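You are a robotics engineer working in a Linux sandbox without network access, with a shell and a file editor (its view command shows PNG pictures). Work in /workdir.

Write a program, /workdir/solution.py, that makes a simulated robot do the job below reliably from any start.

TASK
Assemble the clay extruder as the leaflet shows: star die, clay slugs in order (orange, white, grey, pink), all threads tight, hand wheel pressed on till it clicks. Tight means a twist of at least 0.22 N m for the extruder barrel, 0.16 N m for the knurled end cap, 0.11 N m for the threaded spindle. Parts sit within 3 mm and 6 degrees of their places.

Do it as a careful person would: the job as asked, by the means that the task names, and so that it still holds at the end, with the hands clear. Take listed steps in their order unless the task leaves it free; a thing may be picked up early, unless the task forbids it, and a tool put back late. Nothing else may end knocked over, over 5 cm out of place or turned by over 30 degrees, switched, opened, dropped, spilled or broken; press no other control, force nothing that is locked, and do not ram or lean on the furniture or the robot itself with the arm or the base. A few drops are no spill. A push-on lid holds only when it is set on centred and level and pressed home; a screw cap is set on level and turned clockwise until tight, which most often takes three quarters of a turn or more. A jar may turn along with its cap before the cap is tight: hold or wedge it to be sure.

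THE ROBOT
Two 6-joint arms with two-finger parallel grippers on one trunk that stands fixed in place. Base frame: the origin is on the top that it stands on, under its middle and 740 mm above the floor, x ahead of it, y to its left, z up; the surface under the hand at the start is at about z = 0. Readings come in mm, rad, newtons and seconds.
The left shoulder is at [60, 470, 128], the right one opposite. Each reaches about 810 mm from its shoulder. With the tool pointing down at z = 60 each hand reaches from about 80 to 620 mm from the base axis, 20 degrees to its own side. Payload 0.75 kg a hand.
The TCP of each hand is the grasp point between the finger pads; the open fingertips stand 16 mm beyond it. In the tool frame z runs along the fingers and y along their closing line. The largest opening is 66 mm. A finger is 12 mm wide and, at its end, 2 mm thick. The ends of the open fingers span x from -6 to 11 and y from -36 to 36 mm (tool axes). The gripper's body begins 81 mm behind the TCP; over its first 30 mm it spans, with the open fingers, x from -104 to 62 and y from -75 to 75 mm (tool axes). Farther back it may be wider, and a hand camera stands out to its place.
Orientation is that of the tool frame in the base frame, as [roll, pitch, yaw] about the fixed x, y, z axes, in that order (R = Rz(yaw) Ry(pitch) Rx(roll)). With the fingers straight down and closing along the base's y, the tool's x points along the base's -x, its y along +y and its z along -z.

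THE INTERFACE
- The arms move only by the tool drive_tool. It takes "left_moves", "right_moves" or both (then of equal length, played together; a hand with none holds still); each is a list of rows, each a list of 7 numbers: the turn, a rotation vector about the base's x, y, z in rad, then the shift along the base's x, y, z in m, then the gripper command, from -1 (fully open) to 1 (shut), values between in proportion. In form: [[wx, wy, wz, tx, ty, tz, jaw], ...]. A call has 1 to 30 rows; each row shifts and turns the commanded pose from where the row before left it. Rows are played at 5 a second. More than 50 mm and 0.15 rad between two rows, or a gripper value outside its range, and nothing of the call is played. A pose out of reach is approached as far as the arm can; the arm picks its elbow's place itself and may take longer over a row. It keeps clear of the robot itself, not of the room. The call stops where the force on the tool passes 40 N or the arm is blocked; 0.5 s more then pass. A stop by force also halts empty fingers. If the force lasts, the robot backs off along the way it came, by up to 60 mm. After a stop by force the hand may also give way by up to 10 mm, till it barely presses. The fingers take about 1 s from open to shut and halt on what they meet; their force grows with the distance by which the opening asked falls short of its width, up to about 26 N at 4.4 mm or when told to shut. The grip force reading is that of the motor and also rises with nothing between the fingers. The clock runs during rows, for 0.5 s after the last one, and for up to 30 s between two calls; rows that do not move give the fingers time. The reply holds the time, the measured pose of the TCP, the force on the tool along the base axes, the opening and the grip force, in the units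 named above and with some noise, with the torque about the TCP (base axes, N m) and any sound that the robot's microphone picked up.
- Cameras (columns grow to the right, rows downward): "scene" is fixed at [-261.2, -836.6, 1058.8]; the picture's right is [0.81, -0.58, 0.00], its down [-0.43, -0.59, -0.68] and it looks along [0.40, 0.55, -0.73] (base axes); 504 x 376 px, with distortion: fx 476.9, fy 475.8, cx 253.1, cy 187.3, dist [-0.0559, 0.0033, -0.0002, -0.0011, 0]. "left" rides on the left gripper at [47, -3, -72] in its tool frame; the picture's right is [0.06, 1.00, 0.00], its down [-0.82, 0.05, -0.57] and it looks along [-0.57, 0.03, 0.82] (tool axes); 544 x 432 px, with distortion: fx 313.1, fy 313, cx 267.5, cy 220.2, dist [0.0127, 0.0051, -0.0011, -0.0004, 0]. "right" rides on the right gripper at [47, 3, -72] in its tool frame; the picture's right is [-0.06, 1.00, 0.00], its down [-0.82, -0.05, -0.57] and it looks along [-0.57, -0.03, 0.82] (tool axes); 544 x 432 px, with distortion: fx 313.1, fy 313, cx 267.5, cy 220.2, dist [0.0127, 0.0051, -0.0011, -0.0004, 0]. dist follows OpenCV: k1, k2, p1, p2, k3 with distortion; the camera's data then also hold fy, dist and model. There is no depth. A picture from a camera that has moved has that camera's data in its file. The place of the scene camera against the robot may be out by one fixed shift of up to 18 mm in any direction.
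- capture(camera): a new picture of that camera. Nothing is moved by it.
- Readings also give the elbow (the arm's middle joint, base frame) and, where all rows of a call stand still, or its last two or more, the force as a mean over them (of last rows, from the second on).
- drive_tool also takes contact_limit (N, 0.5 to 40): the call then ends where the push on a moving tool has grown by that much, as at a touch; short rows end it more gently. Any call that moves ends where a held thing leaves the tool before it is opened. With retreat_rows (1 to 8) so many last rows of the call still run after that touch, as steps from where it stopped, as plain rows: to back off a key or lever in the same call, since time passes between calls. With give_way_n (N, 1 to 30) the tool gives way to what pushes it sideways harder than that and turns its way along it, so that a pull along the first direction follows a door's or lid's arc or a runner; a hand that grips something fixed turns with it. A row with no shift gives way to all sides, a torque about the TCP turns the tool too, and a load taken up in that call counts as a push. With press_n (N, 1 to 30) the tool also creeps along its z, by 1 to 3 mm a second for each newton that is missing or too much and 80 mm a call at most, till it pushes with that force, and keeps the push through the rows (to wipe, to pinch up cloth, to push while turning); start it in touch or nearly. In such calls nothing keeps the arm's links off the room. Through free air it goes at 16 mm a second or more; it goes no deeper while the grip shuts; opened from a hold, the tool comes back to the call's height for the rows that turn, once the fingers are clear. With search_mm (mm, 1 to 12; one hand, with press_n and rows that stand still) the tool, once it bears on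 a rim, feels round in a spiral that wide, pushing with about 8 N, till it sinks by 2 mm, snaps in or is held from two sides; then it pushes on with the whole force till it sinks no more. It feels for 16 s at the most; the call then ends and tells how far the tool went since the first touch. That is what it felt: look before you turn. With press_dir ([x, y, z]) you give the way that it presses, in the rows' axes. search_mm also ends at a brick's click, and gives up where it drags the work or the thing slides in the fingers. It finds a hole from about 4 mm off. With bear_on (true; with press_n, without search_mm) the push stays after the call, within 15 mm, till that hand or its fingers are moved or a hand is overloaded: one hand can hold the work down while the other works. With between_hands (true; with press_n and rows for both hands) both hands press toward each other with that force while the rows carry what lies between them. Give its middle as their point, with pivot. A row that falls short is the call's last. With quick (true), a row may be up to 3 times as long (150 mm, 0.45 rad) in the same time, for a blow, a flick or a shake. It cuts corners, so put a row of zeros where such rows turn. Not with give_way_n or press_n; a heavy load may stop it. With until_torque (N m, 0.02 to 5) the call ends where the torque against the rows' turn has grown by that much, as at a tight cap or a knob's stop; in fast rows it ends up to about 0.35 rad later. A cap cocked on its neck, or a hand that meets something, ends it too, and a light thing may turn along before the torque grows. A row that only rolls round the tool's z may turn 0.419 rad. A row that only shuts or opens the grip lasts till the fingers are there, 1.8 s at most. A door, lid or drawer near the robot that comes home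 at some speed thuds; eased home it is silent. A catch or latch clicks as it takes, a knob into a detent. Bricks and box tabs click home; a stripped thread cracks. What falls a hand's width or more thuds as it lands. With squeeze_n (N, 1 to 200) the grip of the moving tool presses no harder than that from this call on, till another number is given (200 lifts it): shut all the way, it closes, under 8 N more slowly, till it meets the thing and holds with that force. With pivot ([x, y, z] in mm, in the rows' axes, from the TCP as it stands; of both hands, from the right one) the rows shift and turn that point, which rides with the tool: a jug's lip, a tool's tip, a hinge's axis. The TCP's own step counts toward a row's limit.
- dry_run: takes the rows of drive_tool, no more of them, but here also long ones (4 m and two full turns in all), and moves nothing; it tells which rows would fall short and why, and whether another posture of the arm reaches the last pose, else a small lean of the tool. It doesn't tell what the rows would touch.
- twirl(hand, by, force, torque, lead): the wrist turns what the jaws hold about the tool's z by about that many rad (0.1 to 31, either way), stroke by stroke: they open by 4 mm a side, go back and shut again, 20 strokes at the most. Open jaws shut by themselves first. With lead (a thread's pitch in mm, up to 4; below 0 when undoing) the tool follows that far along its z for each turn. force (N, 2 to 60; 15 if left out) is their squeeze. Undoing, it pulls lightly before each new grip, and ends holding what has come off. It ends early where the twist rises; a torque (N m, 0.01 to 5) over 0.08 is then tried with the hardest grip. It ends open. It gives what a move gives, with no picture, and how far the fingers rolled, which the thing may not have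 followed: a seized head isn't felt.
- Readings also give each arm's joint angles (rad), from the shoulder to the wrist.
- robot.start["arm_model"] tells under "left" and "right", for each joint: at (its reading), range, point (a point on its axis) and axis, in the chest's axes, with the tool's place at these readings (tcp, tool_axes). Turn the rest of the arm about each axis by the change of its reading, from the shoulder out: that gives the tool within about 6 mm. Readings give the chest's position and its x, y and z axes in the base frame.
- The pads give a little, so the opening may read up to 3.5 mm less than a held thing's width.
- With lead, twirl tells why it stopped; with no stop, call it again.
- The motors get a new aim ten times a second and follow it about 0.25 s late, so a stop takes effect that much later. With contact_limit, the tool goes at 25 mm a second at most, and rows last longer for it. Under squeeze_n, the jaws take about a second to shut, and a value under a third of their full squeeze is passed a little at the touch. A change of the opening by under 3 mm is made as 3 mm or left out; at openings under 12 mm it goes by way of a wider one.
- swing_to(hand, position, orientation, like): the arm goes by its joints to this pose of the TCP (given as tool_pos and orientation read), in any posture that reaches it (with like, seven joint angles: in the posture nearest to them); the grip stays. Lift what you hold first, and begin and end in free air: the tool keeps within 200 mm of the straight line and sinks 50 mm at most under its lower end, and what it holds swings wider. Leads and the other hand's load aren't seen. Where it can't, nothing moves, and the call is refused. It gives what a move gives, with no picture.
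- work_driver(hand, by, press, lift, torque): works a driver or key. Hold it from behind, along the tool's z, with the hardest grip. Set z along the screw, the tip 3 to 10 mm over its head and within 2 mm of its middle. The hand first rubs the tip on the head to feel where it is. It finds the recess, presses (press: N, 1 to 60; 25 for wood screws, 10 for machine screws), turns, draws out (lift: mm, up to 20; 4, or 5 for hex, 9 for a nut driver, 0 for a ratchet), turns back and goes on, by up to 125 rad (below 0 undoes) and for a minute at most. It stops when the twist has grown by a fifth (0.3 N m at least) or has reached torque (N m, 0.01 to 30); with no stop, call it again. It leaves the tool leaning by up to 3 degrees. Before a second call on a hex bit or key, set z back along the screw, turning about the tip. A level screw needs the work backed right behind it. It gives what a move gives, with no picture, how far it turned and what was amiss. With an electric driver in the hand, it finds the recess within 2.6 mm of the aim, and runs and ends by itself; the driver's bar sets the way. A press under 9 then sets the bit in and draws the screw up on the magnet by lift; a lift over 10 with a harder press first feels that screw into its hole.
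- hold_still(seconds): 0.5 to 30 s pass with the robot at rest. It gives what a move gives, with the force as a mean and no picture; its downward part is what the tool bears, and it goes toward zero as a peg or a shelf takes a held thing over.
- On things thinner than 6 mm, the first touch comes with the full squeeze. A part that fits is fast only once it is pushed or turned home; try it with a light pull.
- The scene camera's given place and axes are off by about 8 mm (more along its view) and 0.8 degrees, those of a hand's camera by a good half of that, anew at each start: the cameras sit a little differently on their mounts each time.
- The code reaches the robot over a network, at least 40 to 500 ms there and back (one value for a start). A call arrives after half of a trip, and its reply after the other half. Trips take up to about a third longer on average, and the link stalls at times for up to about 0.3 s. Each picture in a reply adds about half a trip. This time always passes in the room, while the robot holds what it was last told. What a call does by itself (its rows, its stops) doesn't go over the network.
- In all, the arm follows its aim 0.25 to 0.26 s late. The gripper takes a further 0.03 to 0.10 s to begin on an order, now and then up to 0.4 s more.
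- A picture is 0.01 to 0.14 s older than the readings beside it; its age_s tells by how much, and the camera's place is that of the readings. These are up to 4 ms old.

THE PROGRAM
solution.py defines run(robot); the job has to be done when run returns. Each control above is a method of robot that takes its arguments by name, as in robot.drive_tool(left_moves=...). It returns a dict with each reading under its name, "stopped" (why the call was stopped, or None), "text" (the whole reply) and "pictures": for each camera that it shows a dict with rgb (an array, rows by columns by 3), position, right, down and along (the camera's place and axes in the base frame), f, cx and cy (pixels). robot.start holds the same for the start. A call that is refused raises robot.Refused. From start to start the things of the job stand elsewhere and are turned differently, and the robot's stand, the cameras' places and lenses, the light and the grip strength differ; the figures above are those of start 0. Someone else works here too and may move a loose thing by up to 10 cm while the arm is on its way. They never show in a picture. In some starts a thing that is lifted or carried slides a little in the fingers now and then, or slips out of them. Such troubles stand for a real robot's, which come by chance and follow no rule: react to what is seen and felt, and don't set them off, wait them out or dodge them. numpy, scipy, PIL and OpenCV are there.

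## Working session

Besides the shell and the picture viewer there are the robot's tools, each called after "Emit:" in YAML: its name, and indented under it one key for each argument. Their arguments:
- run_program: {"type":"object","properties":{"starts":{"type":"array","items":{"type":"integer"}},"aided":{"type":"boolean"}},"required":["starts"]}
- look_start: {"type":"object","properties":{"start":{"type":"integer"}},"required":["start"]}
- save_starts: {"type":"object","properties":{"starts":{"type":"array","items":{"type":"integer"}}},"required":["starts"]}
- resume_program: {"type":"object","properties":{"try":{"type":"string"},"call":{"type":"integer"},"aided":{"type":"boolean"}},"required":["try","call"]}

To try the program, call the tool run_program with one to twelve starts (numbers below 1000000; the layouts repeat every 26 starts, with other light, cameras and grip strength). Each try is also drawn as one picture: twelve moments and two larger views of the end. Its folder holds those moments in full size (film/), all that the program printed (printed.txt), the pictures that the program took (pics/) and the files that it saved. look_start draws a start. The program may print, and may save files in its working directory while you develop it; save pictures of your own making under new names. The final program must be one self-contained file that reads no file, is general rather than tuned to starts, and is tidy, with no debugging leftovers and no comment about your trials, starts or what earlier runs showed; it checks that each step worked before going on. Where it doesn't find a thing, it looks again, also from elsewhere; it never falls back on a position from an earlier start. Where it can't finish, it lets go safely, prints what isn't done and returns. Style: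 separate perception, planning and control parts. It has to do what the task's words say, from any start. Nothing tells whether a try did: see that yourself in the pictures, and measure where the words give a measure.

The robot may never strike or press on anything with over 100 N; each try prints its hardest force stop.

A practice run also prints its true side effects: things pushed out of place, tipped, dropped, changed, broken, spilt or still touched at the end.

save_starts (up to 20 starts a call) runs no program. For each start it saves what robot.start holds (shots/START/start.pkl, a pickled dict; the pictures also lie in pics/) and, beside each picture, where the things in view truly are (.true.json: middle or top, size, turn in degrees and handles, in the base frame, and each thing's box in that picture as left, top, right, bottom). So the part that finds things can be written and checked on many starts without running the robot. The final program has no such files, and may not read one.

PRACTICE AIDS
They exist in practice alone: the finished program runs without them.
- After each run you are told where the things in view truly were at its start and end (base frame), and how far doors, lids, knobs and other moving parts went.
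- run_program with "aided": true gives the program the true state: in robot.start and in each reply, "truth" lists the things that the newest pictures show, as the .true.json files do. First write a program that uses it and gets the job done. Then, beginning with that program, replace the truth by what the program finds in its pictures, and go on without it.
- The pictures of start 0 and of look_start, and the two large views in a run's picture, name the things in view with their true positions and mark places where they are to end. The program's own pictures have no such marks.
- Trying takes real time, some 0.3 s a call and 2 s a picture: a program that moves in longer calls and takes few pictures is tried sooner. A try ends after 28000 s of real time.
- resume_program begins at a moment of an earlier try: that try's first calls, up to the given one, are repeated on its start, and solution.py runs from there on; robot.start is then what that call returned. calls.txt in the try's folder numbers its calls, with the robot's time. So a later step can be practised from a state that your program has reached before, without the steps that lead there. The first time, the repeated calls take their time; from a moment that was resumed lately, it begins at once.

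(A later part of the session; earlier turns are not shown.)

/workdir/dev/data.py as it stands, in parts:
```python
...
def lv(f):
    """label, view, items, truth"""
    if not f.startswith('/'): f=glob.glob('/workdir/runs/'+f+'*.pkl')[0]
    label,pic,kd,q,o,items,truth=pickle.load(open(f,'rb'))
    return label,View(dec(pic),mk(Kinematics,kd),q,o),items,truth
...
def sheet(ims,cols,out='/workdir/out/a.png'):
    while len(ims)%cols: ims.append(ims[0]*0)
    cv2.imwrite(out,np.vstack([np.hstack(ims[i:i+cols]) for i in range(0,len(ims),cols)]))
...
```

```bash
cd /workdir/dev; cat src/60_plan.py
```

```text
# ======================================================================================
# Planning: room to move
# ======================================================================================

HOVER = 55.0  # the hand looks at a thing from so far back along its approach
MOST_LEAN = 58 * DEG
WIDE_BOARD = box((-169, 169), (-444, 444), (0, 9))  # the board with a margin for the fingers
POST = [cylinder(53, 0, 72), cylinder(36, 72, 132), Solid(np.vstack([ring(25, 120), ring(25, 580) - [170, 0, 0]]))]
ARM_FOOT = [Solid(np.vstack([ring(110, 0, 8), ring(110, 15, 8)]) @ rot_z(np.pi / 8)), cylinder(70, 15, 75), cylinder(60, 75, 170)]


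@lru_cache
def hand_spheres(opening):
    """Spheres (x, y, z, radius) that cover the fingers, gripper and camera, in the tool frame."""
    spheres = []
    for back in (0, 7, 15, 25, 37, 50, 65, 80):
        for x, y in itertools.product((-1.5 - 0.37 * back, PAD_X, 9 + 0.19 * back), (0.1 * back, 2 + 0.46 * back)):
            spheres += [(x, side * (opening / 2 + y), FINGERTIP - back, 0) for side in (1, -1)]
    spheres += itertools.product(np.linspace(-97, 55, 9), np.linspace(-68, 68, 8), (-88, -108), [11])
    spheres += [(50, -12, -80, 24), (50, 12, -80, 24), (0, 0, -140, 55), (0, 0, -190, 45)]
    return np.array(spheres, float)


def load_spheres(name, held):
    """Points about a held part, in the tool frame."""
    part = PARTS[name]
    points = np.vstack([ring(part.width / 2, z, 8) for z in np.linspace(0, part.height, 2 + int(part.height / 25))])
    return np.c_[apply(held, points), np.zeros(len(points))]


class Scene:
    """Where the things are believed to be, and what else stands on the table."""

    def __init__(self):
        self.poses = {}
        self.clutter = np.zeros((0, 3))  # points on things that are no part of the job
        self.assembled = {}  # the parts that are on the stand, and how far above their seats
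        self.reserved = np.zeros((0, 3))  # x, y and radius of discs where nothing is to be set down
        self.ruled_out = []  # names and places where the fingers found nothing
        self.ends_known = {}  # parts with like ends, of which it has turned out which is the foot, and their last axes
        self.quality = {}  #DEV

    def middle(self, name):
        return apply(self.poses[name], [0, 0, height_of(name) / 2])

    def top(self, name):
        return apply(self.poses[name], [0, 0, height_of(name)])

    def seat(self, name):
        return shifted(self.poses["stand"], PARTS[name].seat * UP)

    def mount(self, name, above=0.0):
        """Notes that a part is on the stand, so far above its seat."""
        self.assembled[name] = above
        self.poses[name] = shifted(self.seat(name), above * UP)

    def remove(self, name):
        """Notes that a part has left its place, and tells where that was."""
        self.assembled.pop(name, None)
        if name in self.ends_known:
            self.ends_known[name] = self.poses[name][:3, 2]
        return self.poses.pop(name)

    def move(self, name, T):
        """Notes a thing's new pose; the whole extruder goes with any of its parts."""
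        if name in self.assembled:
            name, T = "stand", shifted(self.poses["stand"], (T - self.poses[name])[:3, 3] * [1, 1, 0])
        self.poses[name] = shifted(T, (self.level(T[:3, 3]) - T[2, 3]) * UP)
        for part, above in self.assembled.items():
            self.mount(part, above)

    def loose(self):
        return [name for name in TINTS if name not in self.assembled]

    def inside(self, under, point):
        """How far a point lies inside the outline of the board, the block or the stand's plate."""
        return float((SHAPES[under][0].high[:2] - np.abs(apply(inverse(self.poses[under]), point)[..., :2])).min())

    def way_off(self, under, point):
        """The level direction that leads over the nearest edge of the board or the stand's plate."""
        local = apply(inverse(self.poses[under]), point)[:2]
        axis = (SHAPES[under][0].high[:2] - np.abs(local)).argmin()
        return self.poses[under][:3, axis] * np.sign(local[axis])

    def level(self, point, name=None):
        """The height at which a thing rests over a point."""
        for under in ("stand", "block", "board") if name in PARTS else ("board",):
            if under in self.poses and self.inside(under, point) > 0:
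                return self.poses[under][2, 3] + SHAPES[under][0].high[2]
        return 0.0

    def bodies(self, ignore=()):
        things = [(SHAPES[name], T) for name, T in self.poses.items() if name not in (*ignore, "board")]
        return things + [(POST, pose())] + [(ARM_FOOT, pose([60, y, 0])) for y in (-470, 470)]

    def gaps(self, spheres, ignore=()):
        """The least distance of some spheres from the things, and from the table or board."""
        centres, radii = spheres[:, :3], spheres[:, 3]
        to_things = 50.0
        for shape, T in self.bodies(ignore):
            local = (centres - T[:3, 3]) @ T[:3, :3]
            for solid in shape:
                near = np.maximum(solid.low - local, local - solid.high).max(1) - radii < to_things
                if near.any():
                    to_things = min(to_things, (solid.distance(local[near]) - radii[near]).min())
        low = centres[:, 2] - radii < 100
        if len(self.clutter) and low.any():
            to_things = min(to_things, (cdist(centres[low], self.clutter).min(1) - radii[low]).min())
        heights = centres[:, 2]
        if "board" in self.poses:
            heights = np.minimum(heights, WIDE_BOARD.distance(apply(inverse(self.poses["board"]), centres)))
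        return to_things, (heights - radii).min()

    def room(self, kin, q, spheres, ignore=()):
        """Gaps of an arm in some posture, with spheres that ride on its tool."""
        elbow, wrist, tool = kin.chain(q)
        forearm = np.c_[np.linspace(wrist, elbow, 8), np.full(8, 38.0)]
        return self.gaps(np.vstack([np.c_[apply(tool, spheres[:, :3]), spheres[:, 3]], forearm]), ignore)


def backed_off(T, distance):
    return shifted(T, -distance * T[:3, 2])


def raised(q, angle):
    """A posture with the arm swung up about the shoulder and the hand kept as it points."""
    return q + angle * np.array([0, -1, 0, 0, np.cos(q[3]), 0])


def plan_route(scene, kin, start, goal, spheres):
    """Postures that lead from start to goal through free air, with more room the farther from both."""
    def margin(q):
        return min(scene.room(kin, q, spheres))

    def free(path, wanted):
        for a, b in zip([start, *path], path):
            for q in np.linspace(a, b, 2 + int(np.abs(b - a) @ [500, 500, 400, 150, 200, 60] / 22))[1:]:
                here = kin.tool(q)[:3, 3]
                needed = min(wanted, *(gap - 1 + wanted * np.linalg.norm(here - end) / 120 for end, gap in ends))
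                if kin.ease(q) < min(0.0, kin.ease(start), kin.ease(goal)) - 0.04 or margin(q) < needed:
                    return False
        return True

    def hub(q, radius, height):
        return kin.joints(kin.around_shoulder(q[0], radius, height))

    ends = [(kin.tool(q)[:3, 3], margin(q)) for q in (start, goal)]
    if ends[1][1] < 0:
        raise Trouble("there is no room for the hand where it has to go")
    lifts = sorted(itertools.product((0, 0.1, 0.22, 0.36), repeat=2), key=sum)
    paths = [[raised(start, a), raised(goal, b), goal] for a, b in lifts]
    for (radius, height), (a, b) in itertools.product(((260, 280), (200, 330), (300, 370)), lifts[::3]):
        paths.append([raised(start, a), hub(start, radius, height), hub(goal, radius, height), raised(goal, b), goal])
    for wanted, path in itertools.product((22, 8), paths):
        if free(path, wanted):
            return path
    raise Trouble("no free way was found for the hand")


def outlooks(scene, kin, point, distance=290.0):
    """Up to three tool poses from which a hand's camera sees a point and what lies about it."""
    sight = kin.mount[:3, 3] + distance * unit(np.array([-0.4, 0, 1]))
    spheres = hand_spheres(FULL_OPENING)
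    for turn in (0, 50, -50):
        for lean in (-15, 0, 15, 30):
            R = pointing_down(kin.bearing(point)[0] + turn * DEG, lean * DEG)
            T = pose(point - R @ sight, R)
            if kin.reaches(T) and min(scene.room(kin, kin.joints(T), spheres)) > 15:
                yield T
                break


# ======================================================================================
# Planning: grasps and places
# ======================================================================================

SPINS = np.arange(0, 360, 15) * DEG
# The ways to set a part down, the best first. A squat part that is let go leaning falls onto its foot.
ATTITUDES = ("standing", "leaning", "lying", "as held")


@dataclass
class Grasp:
    kin: Kinematics
    tool: np.ndarray  # in the base frame
    held: np.ndarray  # the part in the tool frame
    opening: float


def opening_for(name):
    return min(PARTS[name].width + 16, FULL_OPENING)


def hold_from_above(name, x=PAD_X / 2):
    return pose([x, 0, FINGERTIP + PARTS[name].tips], rot_y(np.pi))


def held_squarely(name, held):
    miss = np.abs(held - hold_from_above(name))[:3, 3]
    return angle_between(held[:3, 2], -UP) < 6 * DEG and miss[0] < 4.5 and miss[2] < 3


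def width_in_pads(name, held):
    return SHAFT if name == "spindle" and apply(inverse(held), 8 * UP)[2] < 72 else PARTS[name].width


@cache
def holds(name):
    """Ways to hold a part: its pose in the tool frame and how poor the hold is."""
    ways = [(hold_from_above(name), 0.0)]
    for slant in np.array([12, 22, 32, 45, 55, 65, 78, 90, 125, 135, 145]) * DEG:
        for way, (rank, height), depth in itertools.product((1, -1), enumerate(PARTS[name].side_holds), (5, 10, 13)):
            held = pose([PAD_X, 0, depth], rot_y(np.pi + way * slant)) @ pose([0, 0, -height])
            hand = apply(inverse(held), hand_spheres(width_in_pads(name, held))[:, :3])
            if name != "spindle" or height > 72 or SHAPES[name][1].distance(hand).min() > 5:
                ways.append((held, 0.3 * rank + 0.1 * (depth - 5)))
    return ways


def lean_of(tool):
    return angle_between(tool[:3, 2], -UP)


def strain(kin, q):
    """How awkward a posture is."""
    return 0.25 * abs(q[5]) + 0.4 * abs(q[3]) + 3 * max(0.0, 0.25 - kin.ease(q))


def least_gap(scene, kin, tool, spheres, ignore, back):
    """The least gap while the hand comes in along a line, or None where that cannot be done."""
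    least = 50.0
    for share in (0, 0.35, 1):
        q = kin.joints(shifted(tool, share * back))
        if kin.ease(q) <= 0:
            return None
        to_things, to_table = scene.room(kin, q, spheres, ignore)
        if to_things < 3 or to_table < 1.5:
            return None
        least = min(least, to_things)
    return least


def find_grasps(scene, kins, name, ways):
    """Yields the grasps with which these arms can take a part in some of its holds, the best first."""
    part, queue = PARTS[name], []
    ends = [scene.poses[name]]
    if part.either_way_up and name not in scene.ends_known and not on_end(ends[0]):
        ends.append(upended(name, ends[0]))
    spun_ends = [T @ pose(R=rot_z(spin * DEG)) for T in ends for spin in range(0, 360, 12)]
    for held, poor in ways:
        for tool in np.array(spun_ends) @ inverse(held):
            for kin in kins if lean_of(tool) < MOST_LEAN else ():
                q = kin.joints(tool)
                for spare in (24, 12) if kin.ease(q) > 0 else ():
                    opening = min(width_in_pads(name, held) + spare, FULL_OPENING)
                    cost = poor + lean_of(tool) + 3 * abs(tool[2, 1]) + strain(kin, q) + 0.05 * (24 - spare)
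                    heapq.heappush(queue, (cost, len(queue), False, Grasp(kin, tool, held, opening)))
    while queue:
        cost, number, checked, grasp = heapq.heappop(queue)
        if checked:
            yield grasp
            continue
        gap = least_gap(scene, grasp.kin, grasp.tool, hand_spheres(grasp.opening), [name], -HOVER * grasp.tool[:3, 2])
        if gap is not None:
            heapq.heappush(queue, (cost + 0.15 * max(0.0, 12 - gap), number, True, grasp))


def stands_in_block(scene, name):
    return "block" in scene.poses and np.linalg.norm(scene.poses[name][:3, 3] - scene.poses["block"][:3, 3]) < 15


def ready_grasp(scene, kin, name):
    """A grasp with which an arm can take a part straight to the extruder; None if there is none."""
    if tilt_of(scene.poses[name]) > 6 * DEG:
        return None
    return next(find_grasps(scene, [kin], name, [(hold_from_above(name), 0.0)]), None)


def plan_release(scene, kin, name, held, places, ignore=(), rise=30.0):
    """Of some places for a held part, the one that the hand gets to best; None if there is none."""
    spheres = hand_spheres(opening_for(name))
    options = [(place, place @ inverse(held), kin.joints(place @ inverse(held))) for place in places]
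    for place, tool, _ in sorted((o for o in options if kin.ease(o[2]) > 0), key=lambda o: strain(kin, o[2])):
        if all(least_gap(scene, kin, tool, spheres, [name, *ignore], back) for back in (rise * UP, -35 * tool[:3, 2])):
            return place
    return None


def at_rest(name, held, attitude):
    """A held part in one of the ATTITUDES on the ground at the origin, with the hand as upright as can be."""
    R = pointing_down(0) @ held[:3, :3]
    lying = unit(R[:, 2] * [1, 1, 0]) + 0.11 * UP * (name == "spindle")
    axis = {"standing": UP, "leaning": UP + 0.45 * lying, "lying": lying, "as held": R[:, 2]}[attitude]
    T = pose(R=turn_onto(R[:, 2], axis) @ R) @ pose([0, 0, -height_of(name) / 2])
    lowest = min(apply(T, solid.corners)[:, 2].min() for solid in SHAPES[name])
    return shifted(T, -min(lowest, T[2, 3]) * UP)


def free_spots(scene, name, radius, kins):
    """Level places on the board or table with room for a part, the handiest for these arms first."""
    spots = []
    for x, y in itertools.product(np.arange(110, 480, 20.0), np.arange(-440, 450, 20.0)):
        point = np.array([x, y, scene.level([x, y, 0])])
        far = [kin.bearing(point)[1] for kin in kins]
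        if max(far) < 600 and abs(scene.inside("board", point)) > radius + 14:
            gap = min([scene.gaps(np.array([[x, y, point[2] + 8, radius]]), [name])[0],
                       *(np.linalg.norm(scene.reserved[:, :2] - point[:2], axis=1) - scene.reserved[:, 2] - radius)])
            if gap > 16:
                cost = sum(max(0.0, r - 470) + max(0.0, 300 - r) + 0.05 * r for r in far)
                spots.append((cost + 2 * max(0.0, 45 - gap) + max(0.0, 190 - x) + max(0.0, abs(y) - 330), len(spots), point))
    return [point for *_, point in sorted(spots)]


def plan_place(scene, kin, name, held, fitter, attitude):
    """Where an arm can set a held part down so that the fitting arm can go on with it; None if nowhere."""
    part, rest = PARTS[name], at_rest(name, held, attitude)
    tool, spheres = rest @ inverse(held), hand_spheres(opening_for(name))
    drop = max(0.0, 1.6 - (apply(tool, spheres[:, :3])[:, 2] - spheres[:, 3]).min())
    if lean_of(tool) > MOST_LEAN or (drop > 2.5 and attitude != "as held") or (attitude == "leaning" and name in BALANCE):
        return None
    if attitude == "standing" and name == "spindle":
        foot, in_view = apply(scene.poses["block"], BLOCK_FLOOR * UP), held[0, 3] < 15
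        return plan_release(scene, kin, name, held, [pose(foot, rot_z(s)) @ rest for s in SPINS if in_view], rise=70.0)
    stands = attitude in ("standing", "leaning")
    radius = part.width / 2 if stands else max(part.width, part.height) / 2
    for point in free_spots(scene, name, radius, (kin, fitter))[:25]:
        places = [pose(point + drop * UP, rot_z(spin)) @ rest for spin in SPINS]
        if attitude == "lying":  # a part that lies with its foot away from the shoulder is the easiest to stand up
            places = [T for T in places if angle_between(T[:3, 2], (fitter.shoulder - point) * [1, 1, 0]) < 50 * DEG]
        place = plan_release(scene, kin, name, held, places)
        stood = [pose(point, rot_z(spin)) for spin in SPINS]
        if place is not None and (not stands or
                                  plan_release(scene, fitter, name, hold_from_above(name), stood, rise=HOVER) is not None):
            return place
    return None


def plan_relay(scene, kins, fitter, name):
    """A grasp by which a part can be stood up for the fitting arm, or else be laid down for it."""
    for attitude in ATTITUDES[:3]:
        ways = [way for way in holds(name) if lean_of(at_rest(name, way[0], attitude) @ inverse(way[0])) < MOST_LEAN]
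        tried = set()
        for grasp in find_grasps(scene, kins, name, ways):
            key = grasp.kin.mirror, grasp.held.tobytes()
            if key not in tried:
                tried.add(key)
                if plan_place(scene, grasp.kin, name, grasp.held, fitter, attitude) is not None:
                    return grasp
    raise Trouble(f"no hand can take the {name} where it lies")


def plan_side_look(scene, kin, tool, spheres):
    """A tool pose above and beside this one, from where the camera sees past what is held."""
    for rise, aside in ((25, 45), (25, -45), (45, 45), (45, -45)):
        T = shifted(tool, rise * UP + tool[:3, :3] @ [-5, aside, 0])
        if kin.ease(kin.joints(T)) > -0.05 and min(scene.room(kin, kin.joints(T), spheres)) > 10:
            return T
    raise Trouble("there is no room to look at where the part goes")


def plan_peek(scene, kin, point, spheres):
    """A tool pose whose camera looks straight down into an opening."""
    for height, turn in itertools.product((95, 120), (0, 60, -60, 110, -110)):
        R = pointing_down(kin.bearing(point)[0] + turn * DEG, -20 * DEG)
        T = pose(point + height * UP - R @ kin.mount[:3, 3], R)
        if kin.reaches(T) and min(scene.room(kin, kin.joints(T), spheres)) > 8:
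            return T
    raise Trouble("there is no room to look into the extruder")


# ======================================================================================
# Planning: the stand's place
# ======================================================================================

BUILD_REACH = 450.0  # up to here from its shoulder, an arm gets upright over the whole extruder
BLOCK_ROOM = 135.0  # the hand needs so much between extruder and block
POCKET_PLAY = 12.0  # shut fingers go so far in the stand's pocket before they push


def can_build(scene, kin, point, margin=0.0):
    return (280 + margin < kin.bearing(point)[1] < BUILD_REACH - margin and point[0] > 200
            and np.linalg.norm(point[:2] - scene.poses["block"][:2, 3]) > BLOCK_ROOM + margin)


def plan_slide(scene, kin):
    """Where to slide the stand so that an arm can build on it, and the parts that are in the way."""
    stand = scene.poses["stand"]
    plate = apply(stand, SHAPES["stand"][0].corners[::2])
    outlines = {name: apply(T, np.vstack([solid.edges[::3, :3] for solid in SHAPES[name]]))
                for name, T in scene.poses.items() if name not in ("stand", "board", *scene.assembled)}
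    outlines["clutter"] = np.vstack([scene.clutter, ring(55, 0)])
    options = []
    for x, y in itertools.product(np.arange(200, 480, 10.0), np.arange(-440, 450, 10.0)):
        goal = np.array([x, y, stand[2, 3]])
        there = plate + goal - stand[:3, 3]
        if can_build(scene, kin, goal, 15) and scene.inside("board", there) > -5:
            sides = ConvexHull(np.vstack([plate, there])[:, :2]).equations
            gaps = {name: (points[:, :2] @ sides[:, :2].T + sides[:, 2]).max(1).min() for name, points in outlines.items()}
            in_way = [name for name in PARTS if gaps.get(name, np.inf) < 15]
            fixed = min(gap for name, gap in gaps.items() if name not in PARTS)
            cost = (len(in_way) + np.linalg.norm(goal - stand[:3, 3]) / 200 + max(0.0, kin.bearing(goal)[1] - 400) / 50
                    + max(0.0, 30 - fixed) / 10 + max(0.0, 10 - scene.inside("board", there)) / 10)
            if fixed > 10:
                options.append((cost, len(options), goal, sorted(in_way, key=gaps.get, reverse=True)))
    if not options:
        raise Trouble("there is no place within reach that the stand can be slid to")
    return min(options)[2:]


def plan_push(scene, kins, goal):
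    """An arm, its pose with shut fingers in the stand's pocket, and how far it can push towards a goal."""
    start = scene.top("stand")
    way = (goal - start) * [1, 1, 0]
    spheres, best = hand_spheres(0), (0.0, None, None)
    for lean, turn, kin in itertools.product((0, 10, 20), (180, 0, 150, -150, 30, -30, 60, -60), kins):
        first = backed_off(pose(start - 13 * UP, pointing_down(math.atan2(way[1], way[0]) + turn * DEG, lean * DEG)), FINGERTIP)
        share = 0.0
        if least_gap(scene, kin, first, spheres, ["stand"], HOVER * UP):
            while share < 1 and least_gap(scene, kin, shifted(first, (share + 0.125) * way + 25 * unit(way)),
                                          spheres, ["stand"], HOVER * UP):
                share += 0.125
        if share > best[0]:
            best = share, kin, first
    share, kin, first = best
    if kin is None:
        raise Trouble("no hand gets to the stand")
    return kin, first, share * way
```

```bash
cd /workdir/dev; cat src/70_arm.py; cat data.py; cat a2.py a3.py a4.py; ls /workdir; ls /workdir/runs 2>/dev/null | tail -15
```

```text
# ======================================================================================
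# Control: one arm
# ======================================================================================

# How far a joint's aim must lead it, at least, before friction lets it go.
DEAD_BAND = np.array([0.21, 0.40, 0.26, 0.075, 0.075, 0.2]) * DEG
# How far the joints hang below their aims under the arm's weight.
SAG = np.array([0, 0.75, 0.4, 0, 0, 0]) * DEG


class Arm:
    """Moves one arm in calibrated coordinates and makes up for its joints' friction."""

    def __init__(self, robot, side):
        self.robot, self.side = robot, side
        self.kin = Kinematics(side, robot.start)
        self.jaw = -1.0
        self.load, self.held = None, None  # the name of what it holds, and its pose in the tool frame
        self.lead = np.zeros(6)  # where each joint's aim lies within its dead band
        self.take(robot.start)

    def take(self, reply):
        self.reply = reply
        R = Rotation.from_euler("xyz", reply[self.side + "_orientation"]).as_matrix()
        read = np.delete(reply[self.side + "_joint angles"], 2)
        from_pose = self.kin.joints(pose(reply[self.side + "_tool_pos"], R))
        agree = from_pose is not None and np.abs(from_pose - read).max() < 0.02
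        self.read_joints = from_pose if agree else read

    @property
    def joints(self):
        return self.read_joints + self.kin.offsets

    @property
    def tool(self):
        return self.kin.tool(self.joints)

    @property
    def carried(self):
        """The pose of the held part."""
        return self.tool @ self.held

    @property
    def opening(self):
        return self.reply[self.side + "_gripper_width"]

    @property
    def twist(self):
        """The torque that holds against a clockwise turn."""
        return self.reply[self.side + "_moment"][2]

    def send(self, rows, **options):
        """Plays rows; tells whether a stop that was asked for ended them."""
        rows = [[*map(float, row), float(self.jaw)] for row in rows]
        self.take(self.robot.drive_tool(**{self.side + "_moves": rows}, **options))
        if self.load and (self.opening < width_in_pads(self.load, self.held) / 2 or "left the tool" in str(self.reply["stopped"])):
            name, self.load = self.load, None
            raise Trouble(f"the {name} slipped out of the {self.side} hand")
        if self.reply["stopped"] and not {"until_torque", "contact_limit"} & set(options):
            raise Trouble(self.reply["stopped"])
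        return bool(self.reply["stopped"])

    def still(self, count=1, **options):
        return self.send(np.zeros((count, 6)), **options)

    def set_jaw(self, opening):
        self.jaw = 1 - 2 * min(opening, FULL_OPENING) / FULL_OPENING

    def grip(self, opening, **options):
        self.set_jaw(opening)
        self.still(2, **options)

    def play(self, moves, rest=0, **options):
        """Plays a row for each joint move (all counted from here), then rest rows that stand still."""
        moves = np.vstack([np.zeros(6), moves])
        poses = [self.kin.tool(q) for q in self.read_joints + self.lead - SAG + moves]
        rows = []
        for a, b, step in zip(poses, poses[1:], np.diff(moves, axis=0)):
            turn, shift = vec_rot(b[:3, :3] @ a[:3, :3].T), (b[:3, 3] - a[:3, 3]) / 1000
            parts = 1 + int(max(np.linalg.norm(turn) / (0.149 if step[:5].any() else 0.41), np.linalg.norm(shift) / 0.049))
            rows += [np.r_[turn, shift] / parts] * parts
            self.lead = np.clip(self.lead + step, -DEAD_BAND, DEAD_BAND)
        rows += [np.zeros(6)] * rest
        return any(self.send(rows[i:i + 30], **options) for i in range(0, len(rows), 30))

    def follow(self, path, pace=45.0, rest=0, **options):
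        """Runs along a list of postures, starting and ending gently; pace is mm a row."""
        corners = np.array([self.joints, *path])
        dense = [corners[0]]
        for a, b in zip(corners, corners[1:]):
            dense.extend(np.linspace(a, b, 2 + int(np.abs(b - a).max() / 0.03))[1:])
        poses = np.array([self.kin.tool(q) for q in dense])
        shifts = np.linalg.norm(np.diff(poses[:, :3, 3], axis=0), axis=1)
        turns = np.linalg.norm(vec_rot(poses[1:, :3, :3] @ poses[:-1, :3, :3].transpose(0, 2, 1)), axis=1)
        effort = np.r_[0, np.cumsum(np.maximum(shifts / pace, turns / 0.135) + 1e-9)]
        steps = np.arange(int(effort[-1]) + 3)
        speeds = np.minimum(1, 0.45 * (1 + np.minimum(steps, steps[::-1])))
        marks = np.cumsum(speeds) / speeds.sum() * effort[-1]
        moves = np.array([np.interp(marks, effort, q) for q in np.transpose(dense)]).T - corners[0]
        lead, leads = self.lead, []
        for step in np.diff(moves, axis=0, prepend=0):
            lead = np.clip(lead + step * 6, -DEAD_BAND, DEAD_BAND)
            leads.append(lead - self.lead)
        return self.play(moves + leads, rest, **options)

    def posture(self, T):
        q = self.kin.joints(T)
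        if q is None or self.kin.to_limits(q) < 0:
            raise Trouble(f"the {self.side} arm cannot reach {np.round(T[:3, 3])}")
        return q

    def glide(self, T, pace=20.0, **options):
        """Moves in a straight line."""
        return self.follow([self.posture(step) for step in between(self.tool, T, 15.0)], pace, **options)

    def rise(self, height):
        """Moves straight up, or where the joints forbid that, swings up about the shoulder."""
        steps = [self.kin.joints(T) for T in between(self.tool, shifted(self.tool, height * UP), 15.0)]
        if any(q is None or self.kin.to_limits(q) < 0 for q in steps):
            steps = [self.joints - [0, height / self.kin.bearing(self.tool[:3, 3])[1], 0, 0, 0, 0]]
        self.follow(steps, 20.0, rest=1)

    def settle(self, T, within=0.5, way=None):
        """Brings the TCP, or the foot of what is held, to its place in T, from behind or from a given way.

        Joints that slide slowly stop where they should, so each try is a short stroke of them all.
        """
        goal, point = self.posture(T), self.held[:3, 3] if self.load else np.zeros(3)
        stroke = self.posture(backed_off(T, 8) if way is None else shifted(T, 8 * way)) - goal
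        way = np.where(stroke < 0, -1, 1)
        stroke = way * np.maximum(np.abs(stroke), 3 * DEAD_BAND + 0.5 * DEG)
        misses = []
        for slack in within + 0.15 * np.arange(8):
            end = goal - self.joints - way * DEAD_BAND - self.lead
            self.play([(end + stroke) / 2, *np.linspace(end + stroke, end, 10)], rest=1)
            miss = apply(T, point) - apply(self.tool, point)
            L('    settle', self.side, len(misses), miss, np.degrees(goal - self.joints), -way)  #DEV
            if np.hypot(*miss[:2]) < slack and abs(miss[2]) < 0.6 + slack:
                break
            misses.append(np.linalg.norm(miss))
            if len(misses) > 2 and min(misses[-2:]) > 4:
                raise Trouble(f"something holds the {self.side} hand {misses[-1]:.0f} mm off its place")

    def roll(self, to, step=0.4, rest=1, **options):
        """Rolls the wrist alone to an angle. The other joints slip to their aims meanwhile."""
        by = to - self.joints[5]
        stopped = self.play(np.linspace(0, [0, 0, 0, 0, 0, by], 2 + int(abs(by) / step))[1:], rest, **options)
        if abs(by) > 2:
            self.lead[:5] = 0
        return stopped

    def turn(self, by, step, rest=1, **options):
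        """Turns what is held clockwise about the upright through its foot."""
        angles = np.linspace(0, -by, 2 + int(abs(by) / step))[1:]
        return self.play([self.posture(spun(self.tool, a, self.carried[:3, 3])) - self.joints for a in angles], rest, **options)

    def press(self, force, most=45.0):
        """Lets what is held sink under a light push until it rests, or has gone so far."""
        start = height = self.tool[2, 3]
        for _ in range(8):
            self.still(8, press_n=force, press_dir=[0, 0, -1])
            height, before = self.tool[2, 3], height
            if before - height < 1 or start - height > most:
                break

    def look(self):
        picture = self.robot.capture(camera=self.side)["pictures"][self.side]
        return View(picture, self.kin, self.read_joints, self.opening)
import sys,os,pickle,time,glob; sys.path.insert(0,'/workdir/dev')
from lib import *
np.set_printoptions(precision=2,suppress=True,linewidth=200)
def mk(c,d): o=c.__new__(c); o.__dict__.update(d); return o
def dec(pic):
    pic=dict(pic)
    if pic['rgb'].ndim<3: pic['rgb']=cv2.imdecode(pic['rgb'],1)
    return pic
def lv(f):
    """label, view, items, truth"""
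    if not f.startswith('/'): f=glob.glob('/workdir/runs/'+f+'*.pkl')[0]
    label,pic,kd,q,o,items,truth=pickle.load(open(f,'rb'))
    return label,View(dec(pic),mk(Kinematics,kd),q,o),items,truth
def lw(f):
    """views, kins, scene, truth; a first survey gets calibrated (cached)"""
    if not f.startswith('/'): f=glob.glob('/workdir/runs/'+f+'*.pkl')[0]
    start,out,kd,sd,truth=pickle.load(open(f,'rb')); kins={s:mk(Kinematics,d) for s,d in kd.items()}
    views=[View(dec(p),kins[s],q,o) for s,p,q,o in out]; sc=Scene(); sc.__dict__.update(sd); sc.ends_known=dict(sc.ends_known) if isinstance(sc.ends_known,dict) else {}
    if f.endswith('survey.pkl'):
        c=f[:-4]+'.cal'
        if not os.path.exists(c):
            pts=calibrate(views); pickle.dump(({s:(k.offsets,k.mount) for s,k in kins.items()},pts),open(c,'wb'))
        cal,pts=pickle.load(open(c,'rb'))
        for s,k in kins.items(): k.offsets,k.mount=cal[s]
        for v in views: v.place()
        sc.specks=pts
    return views,kins,sc,truth
def crop(v,c,half=40,size=300,draw=None,text=None):
    uv=v.project(np.array(c,float)); s=size/2/(half*v.focal[0]/np.linalg.norm(v.eye-c))
    M=np.array([[-s,0,size/2+s*uv[0]],[0,-s,size/2+s*uv[1]]])
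    im=cv2.warpAffine(v.rgb[...,::-1],M,(size,size),flags=cv2.INTER_CUBIC)
    if draw is not None:
        for p in draw: cv2.circle(im,tuple(np.round((M@[*p,1])*16).astype(int)),12,(0,0,255),-1,cv2.LINE_AA,4)
    if text: cv2.putText(im,text,(3,13),0,0.45,(0,255,255),1)
    return im
def sheet(ims,cols,out='/workdir/out/a.png'):
    while len(ims)%cols: ims.append(ims[0]*0)
    cv2.imwrite(out,np.vstack([np.hstack(ims[i:i+cols]) for i in range(0,len(ims),cols)]))
def name_of(label): return label.split('_',1)[1].replace('_',' ')
def lck(path):
    n,d,truth=pickle.load(open('/workdir/runs/'+path+'.ck','rb'))
    sc=Scene(); sc.__dict__.update(d['scene']); kins={s:mk(Kinematics,a['kin']) for s,a in d['arms'].items()}
    return sc,kins,truth
from data import *
ims=[]
for f in sorted(glob.glob('/workdir/runs/'+sys.argv[1]+'/v*%s*.pkl'%(sys.argv[2] if sys.argv[2:] else ''))):
    l,v,items,t=lv(f)
    ims.append(crop(v,apply(items[0][1],[0,0,20]),50,260,text=os.path.basename(f)[:-4]))
sheet(ims,5)
from data import *
views,kins,sc,truth=lw(sys.argv[1]); n=sys.argv[2]
sh=np.median([sc.middle(k)-truth[k]['centre'] for k in sc.poses if k in truth and k in TINTS],0)
c=np.array(truth[n]['centre'])+sh*[1,1,0]; print(truth[n],sh)
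vs=[v for v in views if v.shows(v.project(c[None]))[0]]
vs=sorted(vs,key=lambda v:np.linalg.norm(v.eye-c))[:8]
sheet([crop(v,c,float(sys.argv[3]) if sys.argv[3:] else 80,300) for v in vs],4)
from td import *
f=glob.glob('/workdir/runs/'+sys.argv[1]+'*.pkl')[0]; n=sys.argv[2]
views,sc,truth=setup(f); names=sc.loose()
for k in names:
    if k!='stand' or not sc.assembled: sc.poses.pop(k,None)
sc.fits=[]; find_things(sc,views,names)
sh=np.median([sc.middle(k)-truth[k]['centre'] for k in sc.poses if k in truth and k in TINTS],0)
c=np.array(truth[n]['centre'])+sh*[1,1,0]; print(c,truth[n]['tilt'])
for name,T,q in sc.fits:
    if name==n: print(apply(T,[0,0,height_of(n)/2]),T[:3,2],'%.2f'%q, '%.2f'%tint_contrast(n,T,best_views(views,n,T)))
sc.poses.pop(n,None)
masks=[unexplained(sc,v) for v in views]
print([np.round(T[:3,3]) for T in guesses(sc,n,cache(partial(tint_from_above,views,masks)))])
T,q=refine(sc,n,resting(n,c,np.eye(3),sc.level(c,n)),views,5); print('from truth',apply(T,[0,0,height_of(n)/2]),T[:3,2],q)
dev
out
pics
runs
shots
solution.py
start0
046_start28
047_start38
048_start33
049_start29
049_start39
049_start40
049_start41
049_start42
049_start43
049_start45
049_start48
049_start49
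049_start50
049_start51
049_start60
```

```bash
cd /workdir/runs/049_start29; ls | head -100 | tr '\n' ' '; echo; grep -n "CHECKPOINT\|DONE" log.txt | cut -c1-150; awk '/put the star die in/{f=1} f' log.txt | grep -v "settle" | cut -c1-260 | head -70
```

```text
calls.txt film film.png log.txt pics printed.txt raw.txt s01.ck s02.ck s03.ck s04.ck solution.py v002_hover_pink_slug.pkl v003_held_pink_slug.pkl v004_held_pink_slug.pkl v005_hover_orange_slug.pkl v006_held_orange_slug.pkl v007_held_orange_slug.pkl v008_hover_stand.pkl v010_hover_holder.pkl v011_held_holder.pkl v012_held_holder.pkl v013_hover_holder.pkl v014_held_holder.pkl v015_held_holder.pkl v016_hover_holder.pkl v017_held_holder.pkl v018_held_holder.pkl v019_aim_holder.pkl v020_held_holder.pkl v021_gauge_holder.pkl v022_hover_star_die.pkl v023_held_star_die.pkl v024_held_star_die.pkl v025_hover_star_die.pkl v026_held_star_die.pkl v027_held_star_die.pkl v028_aim_star_die.pkl v029_held_star_die.pkl v030_peek_star_die.pkl v031_hover_barrel.pkl v032_held_barrel.pkl v033_held_barrel.pkl v034_hover_barrel.pkl v035_held_barrel.pkl v036_held_barrel.pkl v037_aim_barrel.pkl v038_held_barrel.pkl v039_gauge_barrel.pkl v043_gauge_barrel.pkl v047_gauge_barrel.pkl v051_gauge_barrel.pkl v055_gauge_barrel.pkl w001_survey.pkl w009_near.pkl w040_recover.pkl w041_again.pkl w042_again.pkl w044_recover.pkl w045_again.pkl w046_again.pkl w048_recover.pkl w049_again.pkl w050_again.pkl w052_recover.pkl w053_again.pkl w054_again.pkl 
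2:CHECKPOINT s01 call 34 t 30.7 cpu 23 03:22:37
3:DONE find the parts
48:CHECKPOINT s02 call 84 t 172.6 cpu 26 03:23:58
49:DONE bring the stand within reach
95:CHECKPOINT s03 call 137 t 279.4 cpu 28 03:25:28
96:DONE seat the die holder
125:CHECKPOINT s04 call 172 t 348.3 cpu 29 03:26:24
126:DONE put the star die in
DONE put the star die in
relay barrel tool [435.7 113.3  31.2] tilt 34.8 yaw 97.9 held [-46.1   0.   39.4] tilt 55.0 yaw 180.0 58
hover barrel left [430.1 145.4  73.2] tilt 34.3 yaw 98.3 seen [444.5  51.8  24.8] tilt 89.8 yaw -79.9 moved [ 0.47 -1.72 -0.37] q 0.62 T[439, 103, 26] y8 t90 [2, 50]
  gripped 33.0 26.0 held [-47.2  -0.4  38.5] tilt 55.1 yaw 179.2 T[438, 103, 26] y8 t90 [2, 50]
    fits 0.62 0.48 [-46.8  -0.   38.3] tilt 55.0 yaw 179.0
  in hand [-46.7   0.1  38. ] tilt 55.8 yaw 179.0 [ 0.83  0.   -0.56] 0.62 opening 32.7 at [442.2  52.2  61.5] tilt 89.8 yaw -7.0 T[436, 103, 64] y8 t90 [39, 88]
set down barrel standing [250.  -0.   9.] tilt 0.0 yaw -149.4 [245.5  -2.5  69. ] tilt 55.8 yaw 30.0
    fits 0.64 0.64 [-46.5  -0.   38.3] tilt 55.5 yaw 179.0
  in hand [-46.5  -0.   38.3] tilt 55.5 yaw 179.0 [ 0.82  0.   -0.57] 0.64 opening 32.7 at [249.2  -5.4  46.9] tilt 1.5 yaw -150.7 T[249, 0, 95] y-100 t179 [47, 142]
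hover barrel right [251.1  -0.1 144.9] tilt 0.4 yaw -113.5 seen [248.3   2.4   8.2] tilt 0.0 yaw 66.8 moved [-0.92  2.44 -0.83] q 0.64 T[250, 5, 57] y-99 t180 [9, 104]
  gripped 32.7 25.6 held [ 3.8  0.1 88. ] tilt 0.5 yaw 180.0 T[250, 5, 57] y-99 t180 [9, 104]
    fits 0.53 0.50 [ 3.4  0.3 86.3] tilt 1.1 yaw 180.0
  in hand [ 2.  -0.6 86.7] tilt 0.5 yaw 180.0 [-0.01  0.01 -1.  ] 0.53 opening 32.7 at [248.    0.2  46.9] tilt 1.2 yaw 66.1 T[249, 4, 96] y-99 t179 [48, 144]
    fits 0.69 0.69 [ 2.1 -0.3 86.6] tilt 0.4 yaw 180.0
  in hand [ 2.1 -0.3 86.6] tilt 0.4 yaw 180.0 [-0.  0. -1.] 0.69 opening 32.7 at [ 291.2 -124.2  103.1] tilt 0.9 yaw 45.3 T[292, -123, 151] y-120 t179 [103, 199]
  aim holder [ 317.5 -164.3   36.1] tilt 0.0 yaw 86.4 moved [-0.53  0.01 -0.88] 0.80 T[318, -162, 55] y-152 t0 [37, 72]
    fits 0.59 0.60 [ 2.2 -0.4 86.6] tilt 0.5 yaw 180.0
  in hand [ 4.1 -0.9 86.3] tilt 1.6 yaw -180.0 [-0.03  0.01 -1.  ] 0.59 opening 32.7 at [ 314.9 -167.2   84.7] tilt 0.9 yaw 44.8 T[317, -163, 133] y-120 t179 [85, 180]
  lowered tool [ 319.1 -162.1  159.3] tilt 1.5 yaw -135.1 F [-0.6, 0.2, -0.3] M [-0.01, -0.04, 0.0] op 32.7
  rests 7.72001316624727 tool [ 319.4 -162.3  157.1] tilt 1.7 yaw -135.2 F [-0.61, -0.53, 6.07] M [0.07, -0.11, 0.01] op 32.7
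  TRUTH MOVED barrel [320.0, -160.0, 119.0] 178 -> [281.0, -197.0, 68.0] 50 calls 209 210
  #210 HEARD thud
  gauge barrel [ 1.91 -0.74  5.83] was 6.5 0.16 T[281, -197, 68] y20 t50 [21, 114]
TROUBLE screw the barrel tight the barrel is not on the holder 
FOUND shift [-2.06 -2.66 -0.  ] stand q0.84 ; block q0.96 ; cap q0.87 ; orange slug q0.69 ; pink slug q0.70 ; wheel q1.17 ; square die q0.85 ; piston q1.02 ; white slug q0.76 ; grey slug q0.71 ; barrel MISSING; spindle q0.57 
FOUND shift [-2.06 -2.66 -0.  ] barrel MISSING
FOUND shift [-2.06 -2.66 -0.  ] barrel MISSING
  gauge barrel [ 2.49 -2.32  3.23] was 3.2 0.17 T[281, -197, 68] y20 t50 [21, 114]
TROUBLE screw the barrel tight the barrel is not on the holder 
FOUND shift [-2.08 -2.59 -0.  ] stand q0.84 ; block q0.96 ; cap q0.88 ; orange slug q0.69 ; pink slug q0.69 ; wheel q1.17 ; square die q0.89 ; piston q1.03 ; white slug q0.76 ; grey slug q0.71 ; barrel MISSING; spindle q0.54 
FOUND shift [-2.08 -2.59 -0.  ] barrel MISSING
FOUND shift [-2.08 -2.59 -0.  ] barrel MISSING
  gauge barrel [ 2.31 -1.61  4.01] was 3.2 0.14 T[281, -197, 68] y20 t50 [21, 114]
TROUBLE screw the barrel tight the barrel is not on the holder 
FOUND shift [-2.09 -2.72 -0.  ] stand q0.84 ; block q0.94 ; cap q0.87 ; orange slug q0.66 ; pink slug q0.69 ; wheel q1.15 ; square die q0.92 ; piston q1.01 ; white slug q0.78 ; grey slug q0.72 ; barrel MISSING; spindle q0.55 
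FOUND shift [-2.09 -2.72 -0.  ] barrel MISSING
FOUND shift [-2.09 -2.72 -0.  ] barrel MISSING
  gauge barrel [ 2.36 -1.72  2.28] was 3.2 0.14 T[281, -197, 68] y20 t50 [21, 114]
TROUBLE screw the barrel tight the barrel is not on the holder 
FOUND shift [-2.05 -2.77 -0.  ] stand q0.84 ; block q0.95 ; cap q0.88 ; orange slug q0.63 ; pink slug q0.71 ; wheel q1.13 ; square die q0.90 ; piston q1.00 ; white slug q0.75 ; grey slug q0.71 ; barrel MISSING; spindle q0.53 
FOUND shift [-2.05 -2.77 -0.  ] barrel MISSING
FOUND shift [-2.05 -2.77 -0.  ] barrel MISSING
  gauge barrel [ 2.22 -1.8   2.84] was 3.2 0.16 T[281, -197, 68] y20 t50 [21, 114]
TROUBLE screw the barrel tight the barrel is not on the holder 
END {'holder': ([319.0, -162.0, 55.0], 0), 'star die': ([318.0, -161.0, 59.0], 0), 'orange slug': ([150.0, -178.0, 8.0], 0), 'white slug': ([221.0, -78.0, 17.0], 0), 'grey slug': ([208.0, -264.0, 17.0], 0), 'pink slug': ([171.0, -18.0, 8.0], 0), 'piston': ([32
```

```bash
cd /workdir/runs/049_start29; sed -n '203,216p' calls.txt | cut -c1-300; grep -n "^#20[5-9]\|^#21[0-2]" raw.txt | cut -c1-600; tail -c 600 raw.txt; cd /workdir/dev; python3 - <<'E'
from data import *
ims=[]
for k in ('v036','v037','v038','v039'):
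    l,v,items,t=lv('049_start29/'+k); ims.append(v.rgb[::-1,::-1,::-1].copy())
sheet(ims,2)
E
```

```text
203 417.7 s capture
204 420.9 s drive_tool
205 424.0 s drive_tool
206 427.1 s drive_tool
207 430.2 s drive_tool
208 432.5 s drive_tool
209 434.8 s drive_tool
210 437.0 s drive_tool
211 438.1 s drive_tool
212 440.4 s drive_tool
213 440.5 s capture
214 443.8 s drive_tool
215 446.9 s drive_tool
216 450.2 s drive_tool
eft_joint angles: [-0.059, -0.339, 0.0, 1.766, -0.106, 1.7, -0.019]
left_elbow: [17.0, 467.1, 430.8]
right_tool_pos: [319.5, -487.1, 273.4]
right_orientation: [3.105, 0.012, 3.079]
right_force: [1.7, -0.2, 1.0]
right_mean force: [1.06, 0.15, 0.21]
right_moment: [-0.04, -0.01, 0.03]
right_gripper_width: 0.0
right_grasp_force: 19.0
right_joint angles: [-0.094, -0.325, 0.0, 1.756, 0.037, 1.7, -0.028]
right_elbow: [21.1, -466.1, 430.8]
left joints allow a turn about the tool's z of: [2.967, -2.967]
chest position: [-0.0, -0.1, 128.0]
chest axes: [[1.0, 0.0, 0.0], [0.0, 1.0, 0.0], [0.0, 0.0, 1.0]]
```

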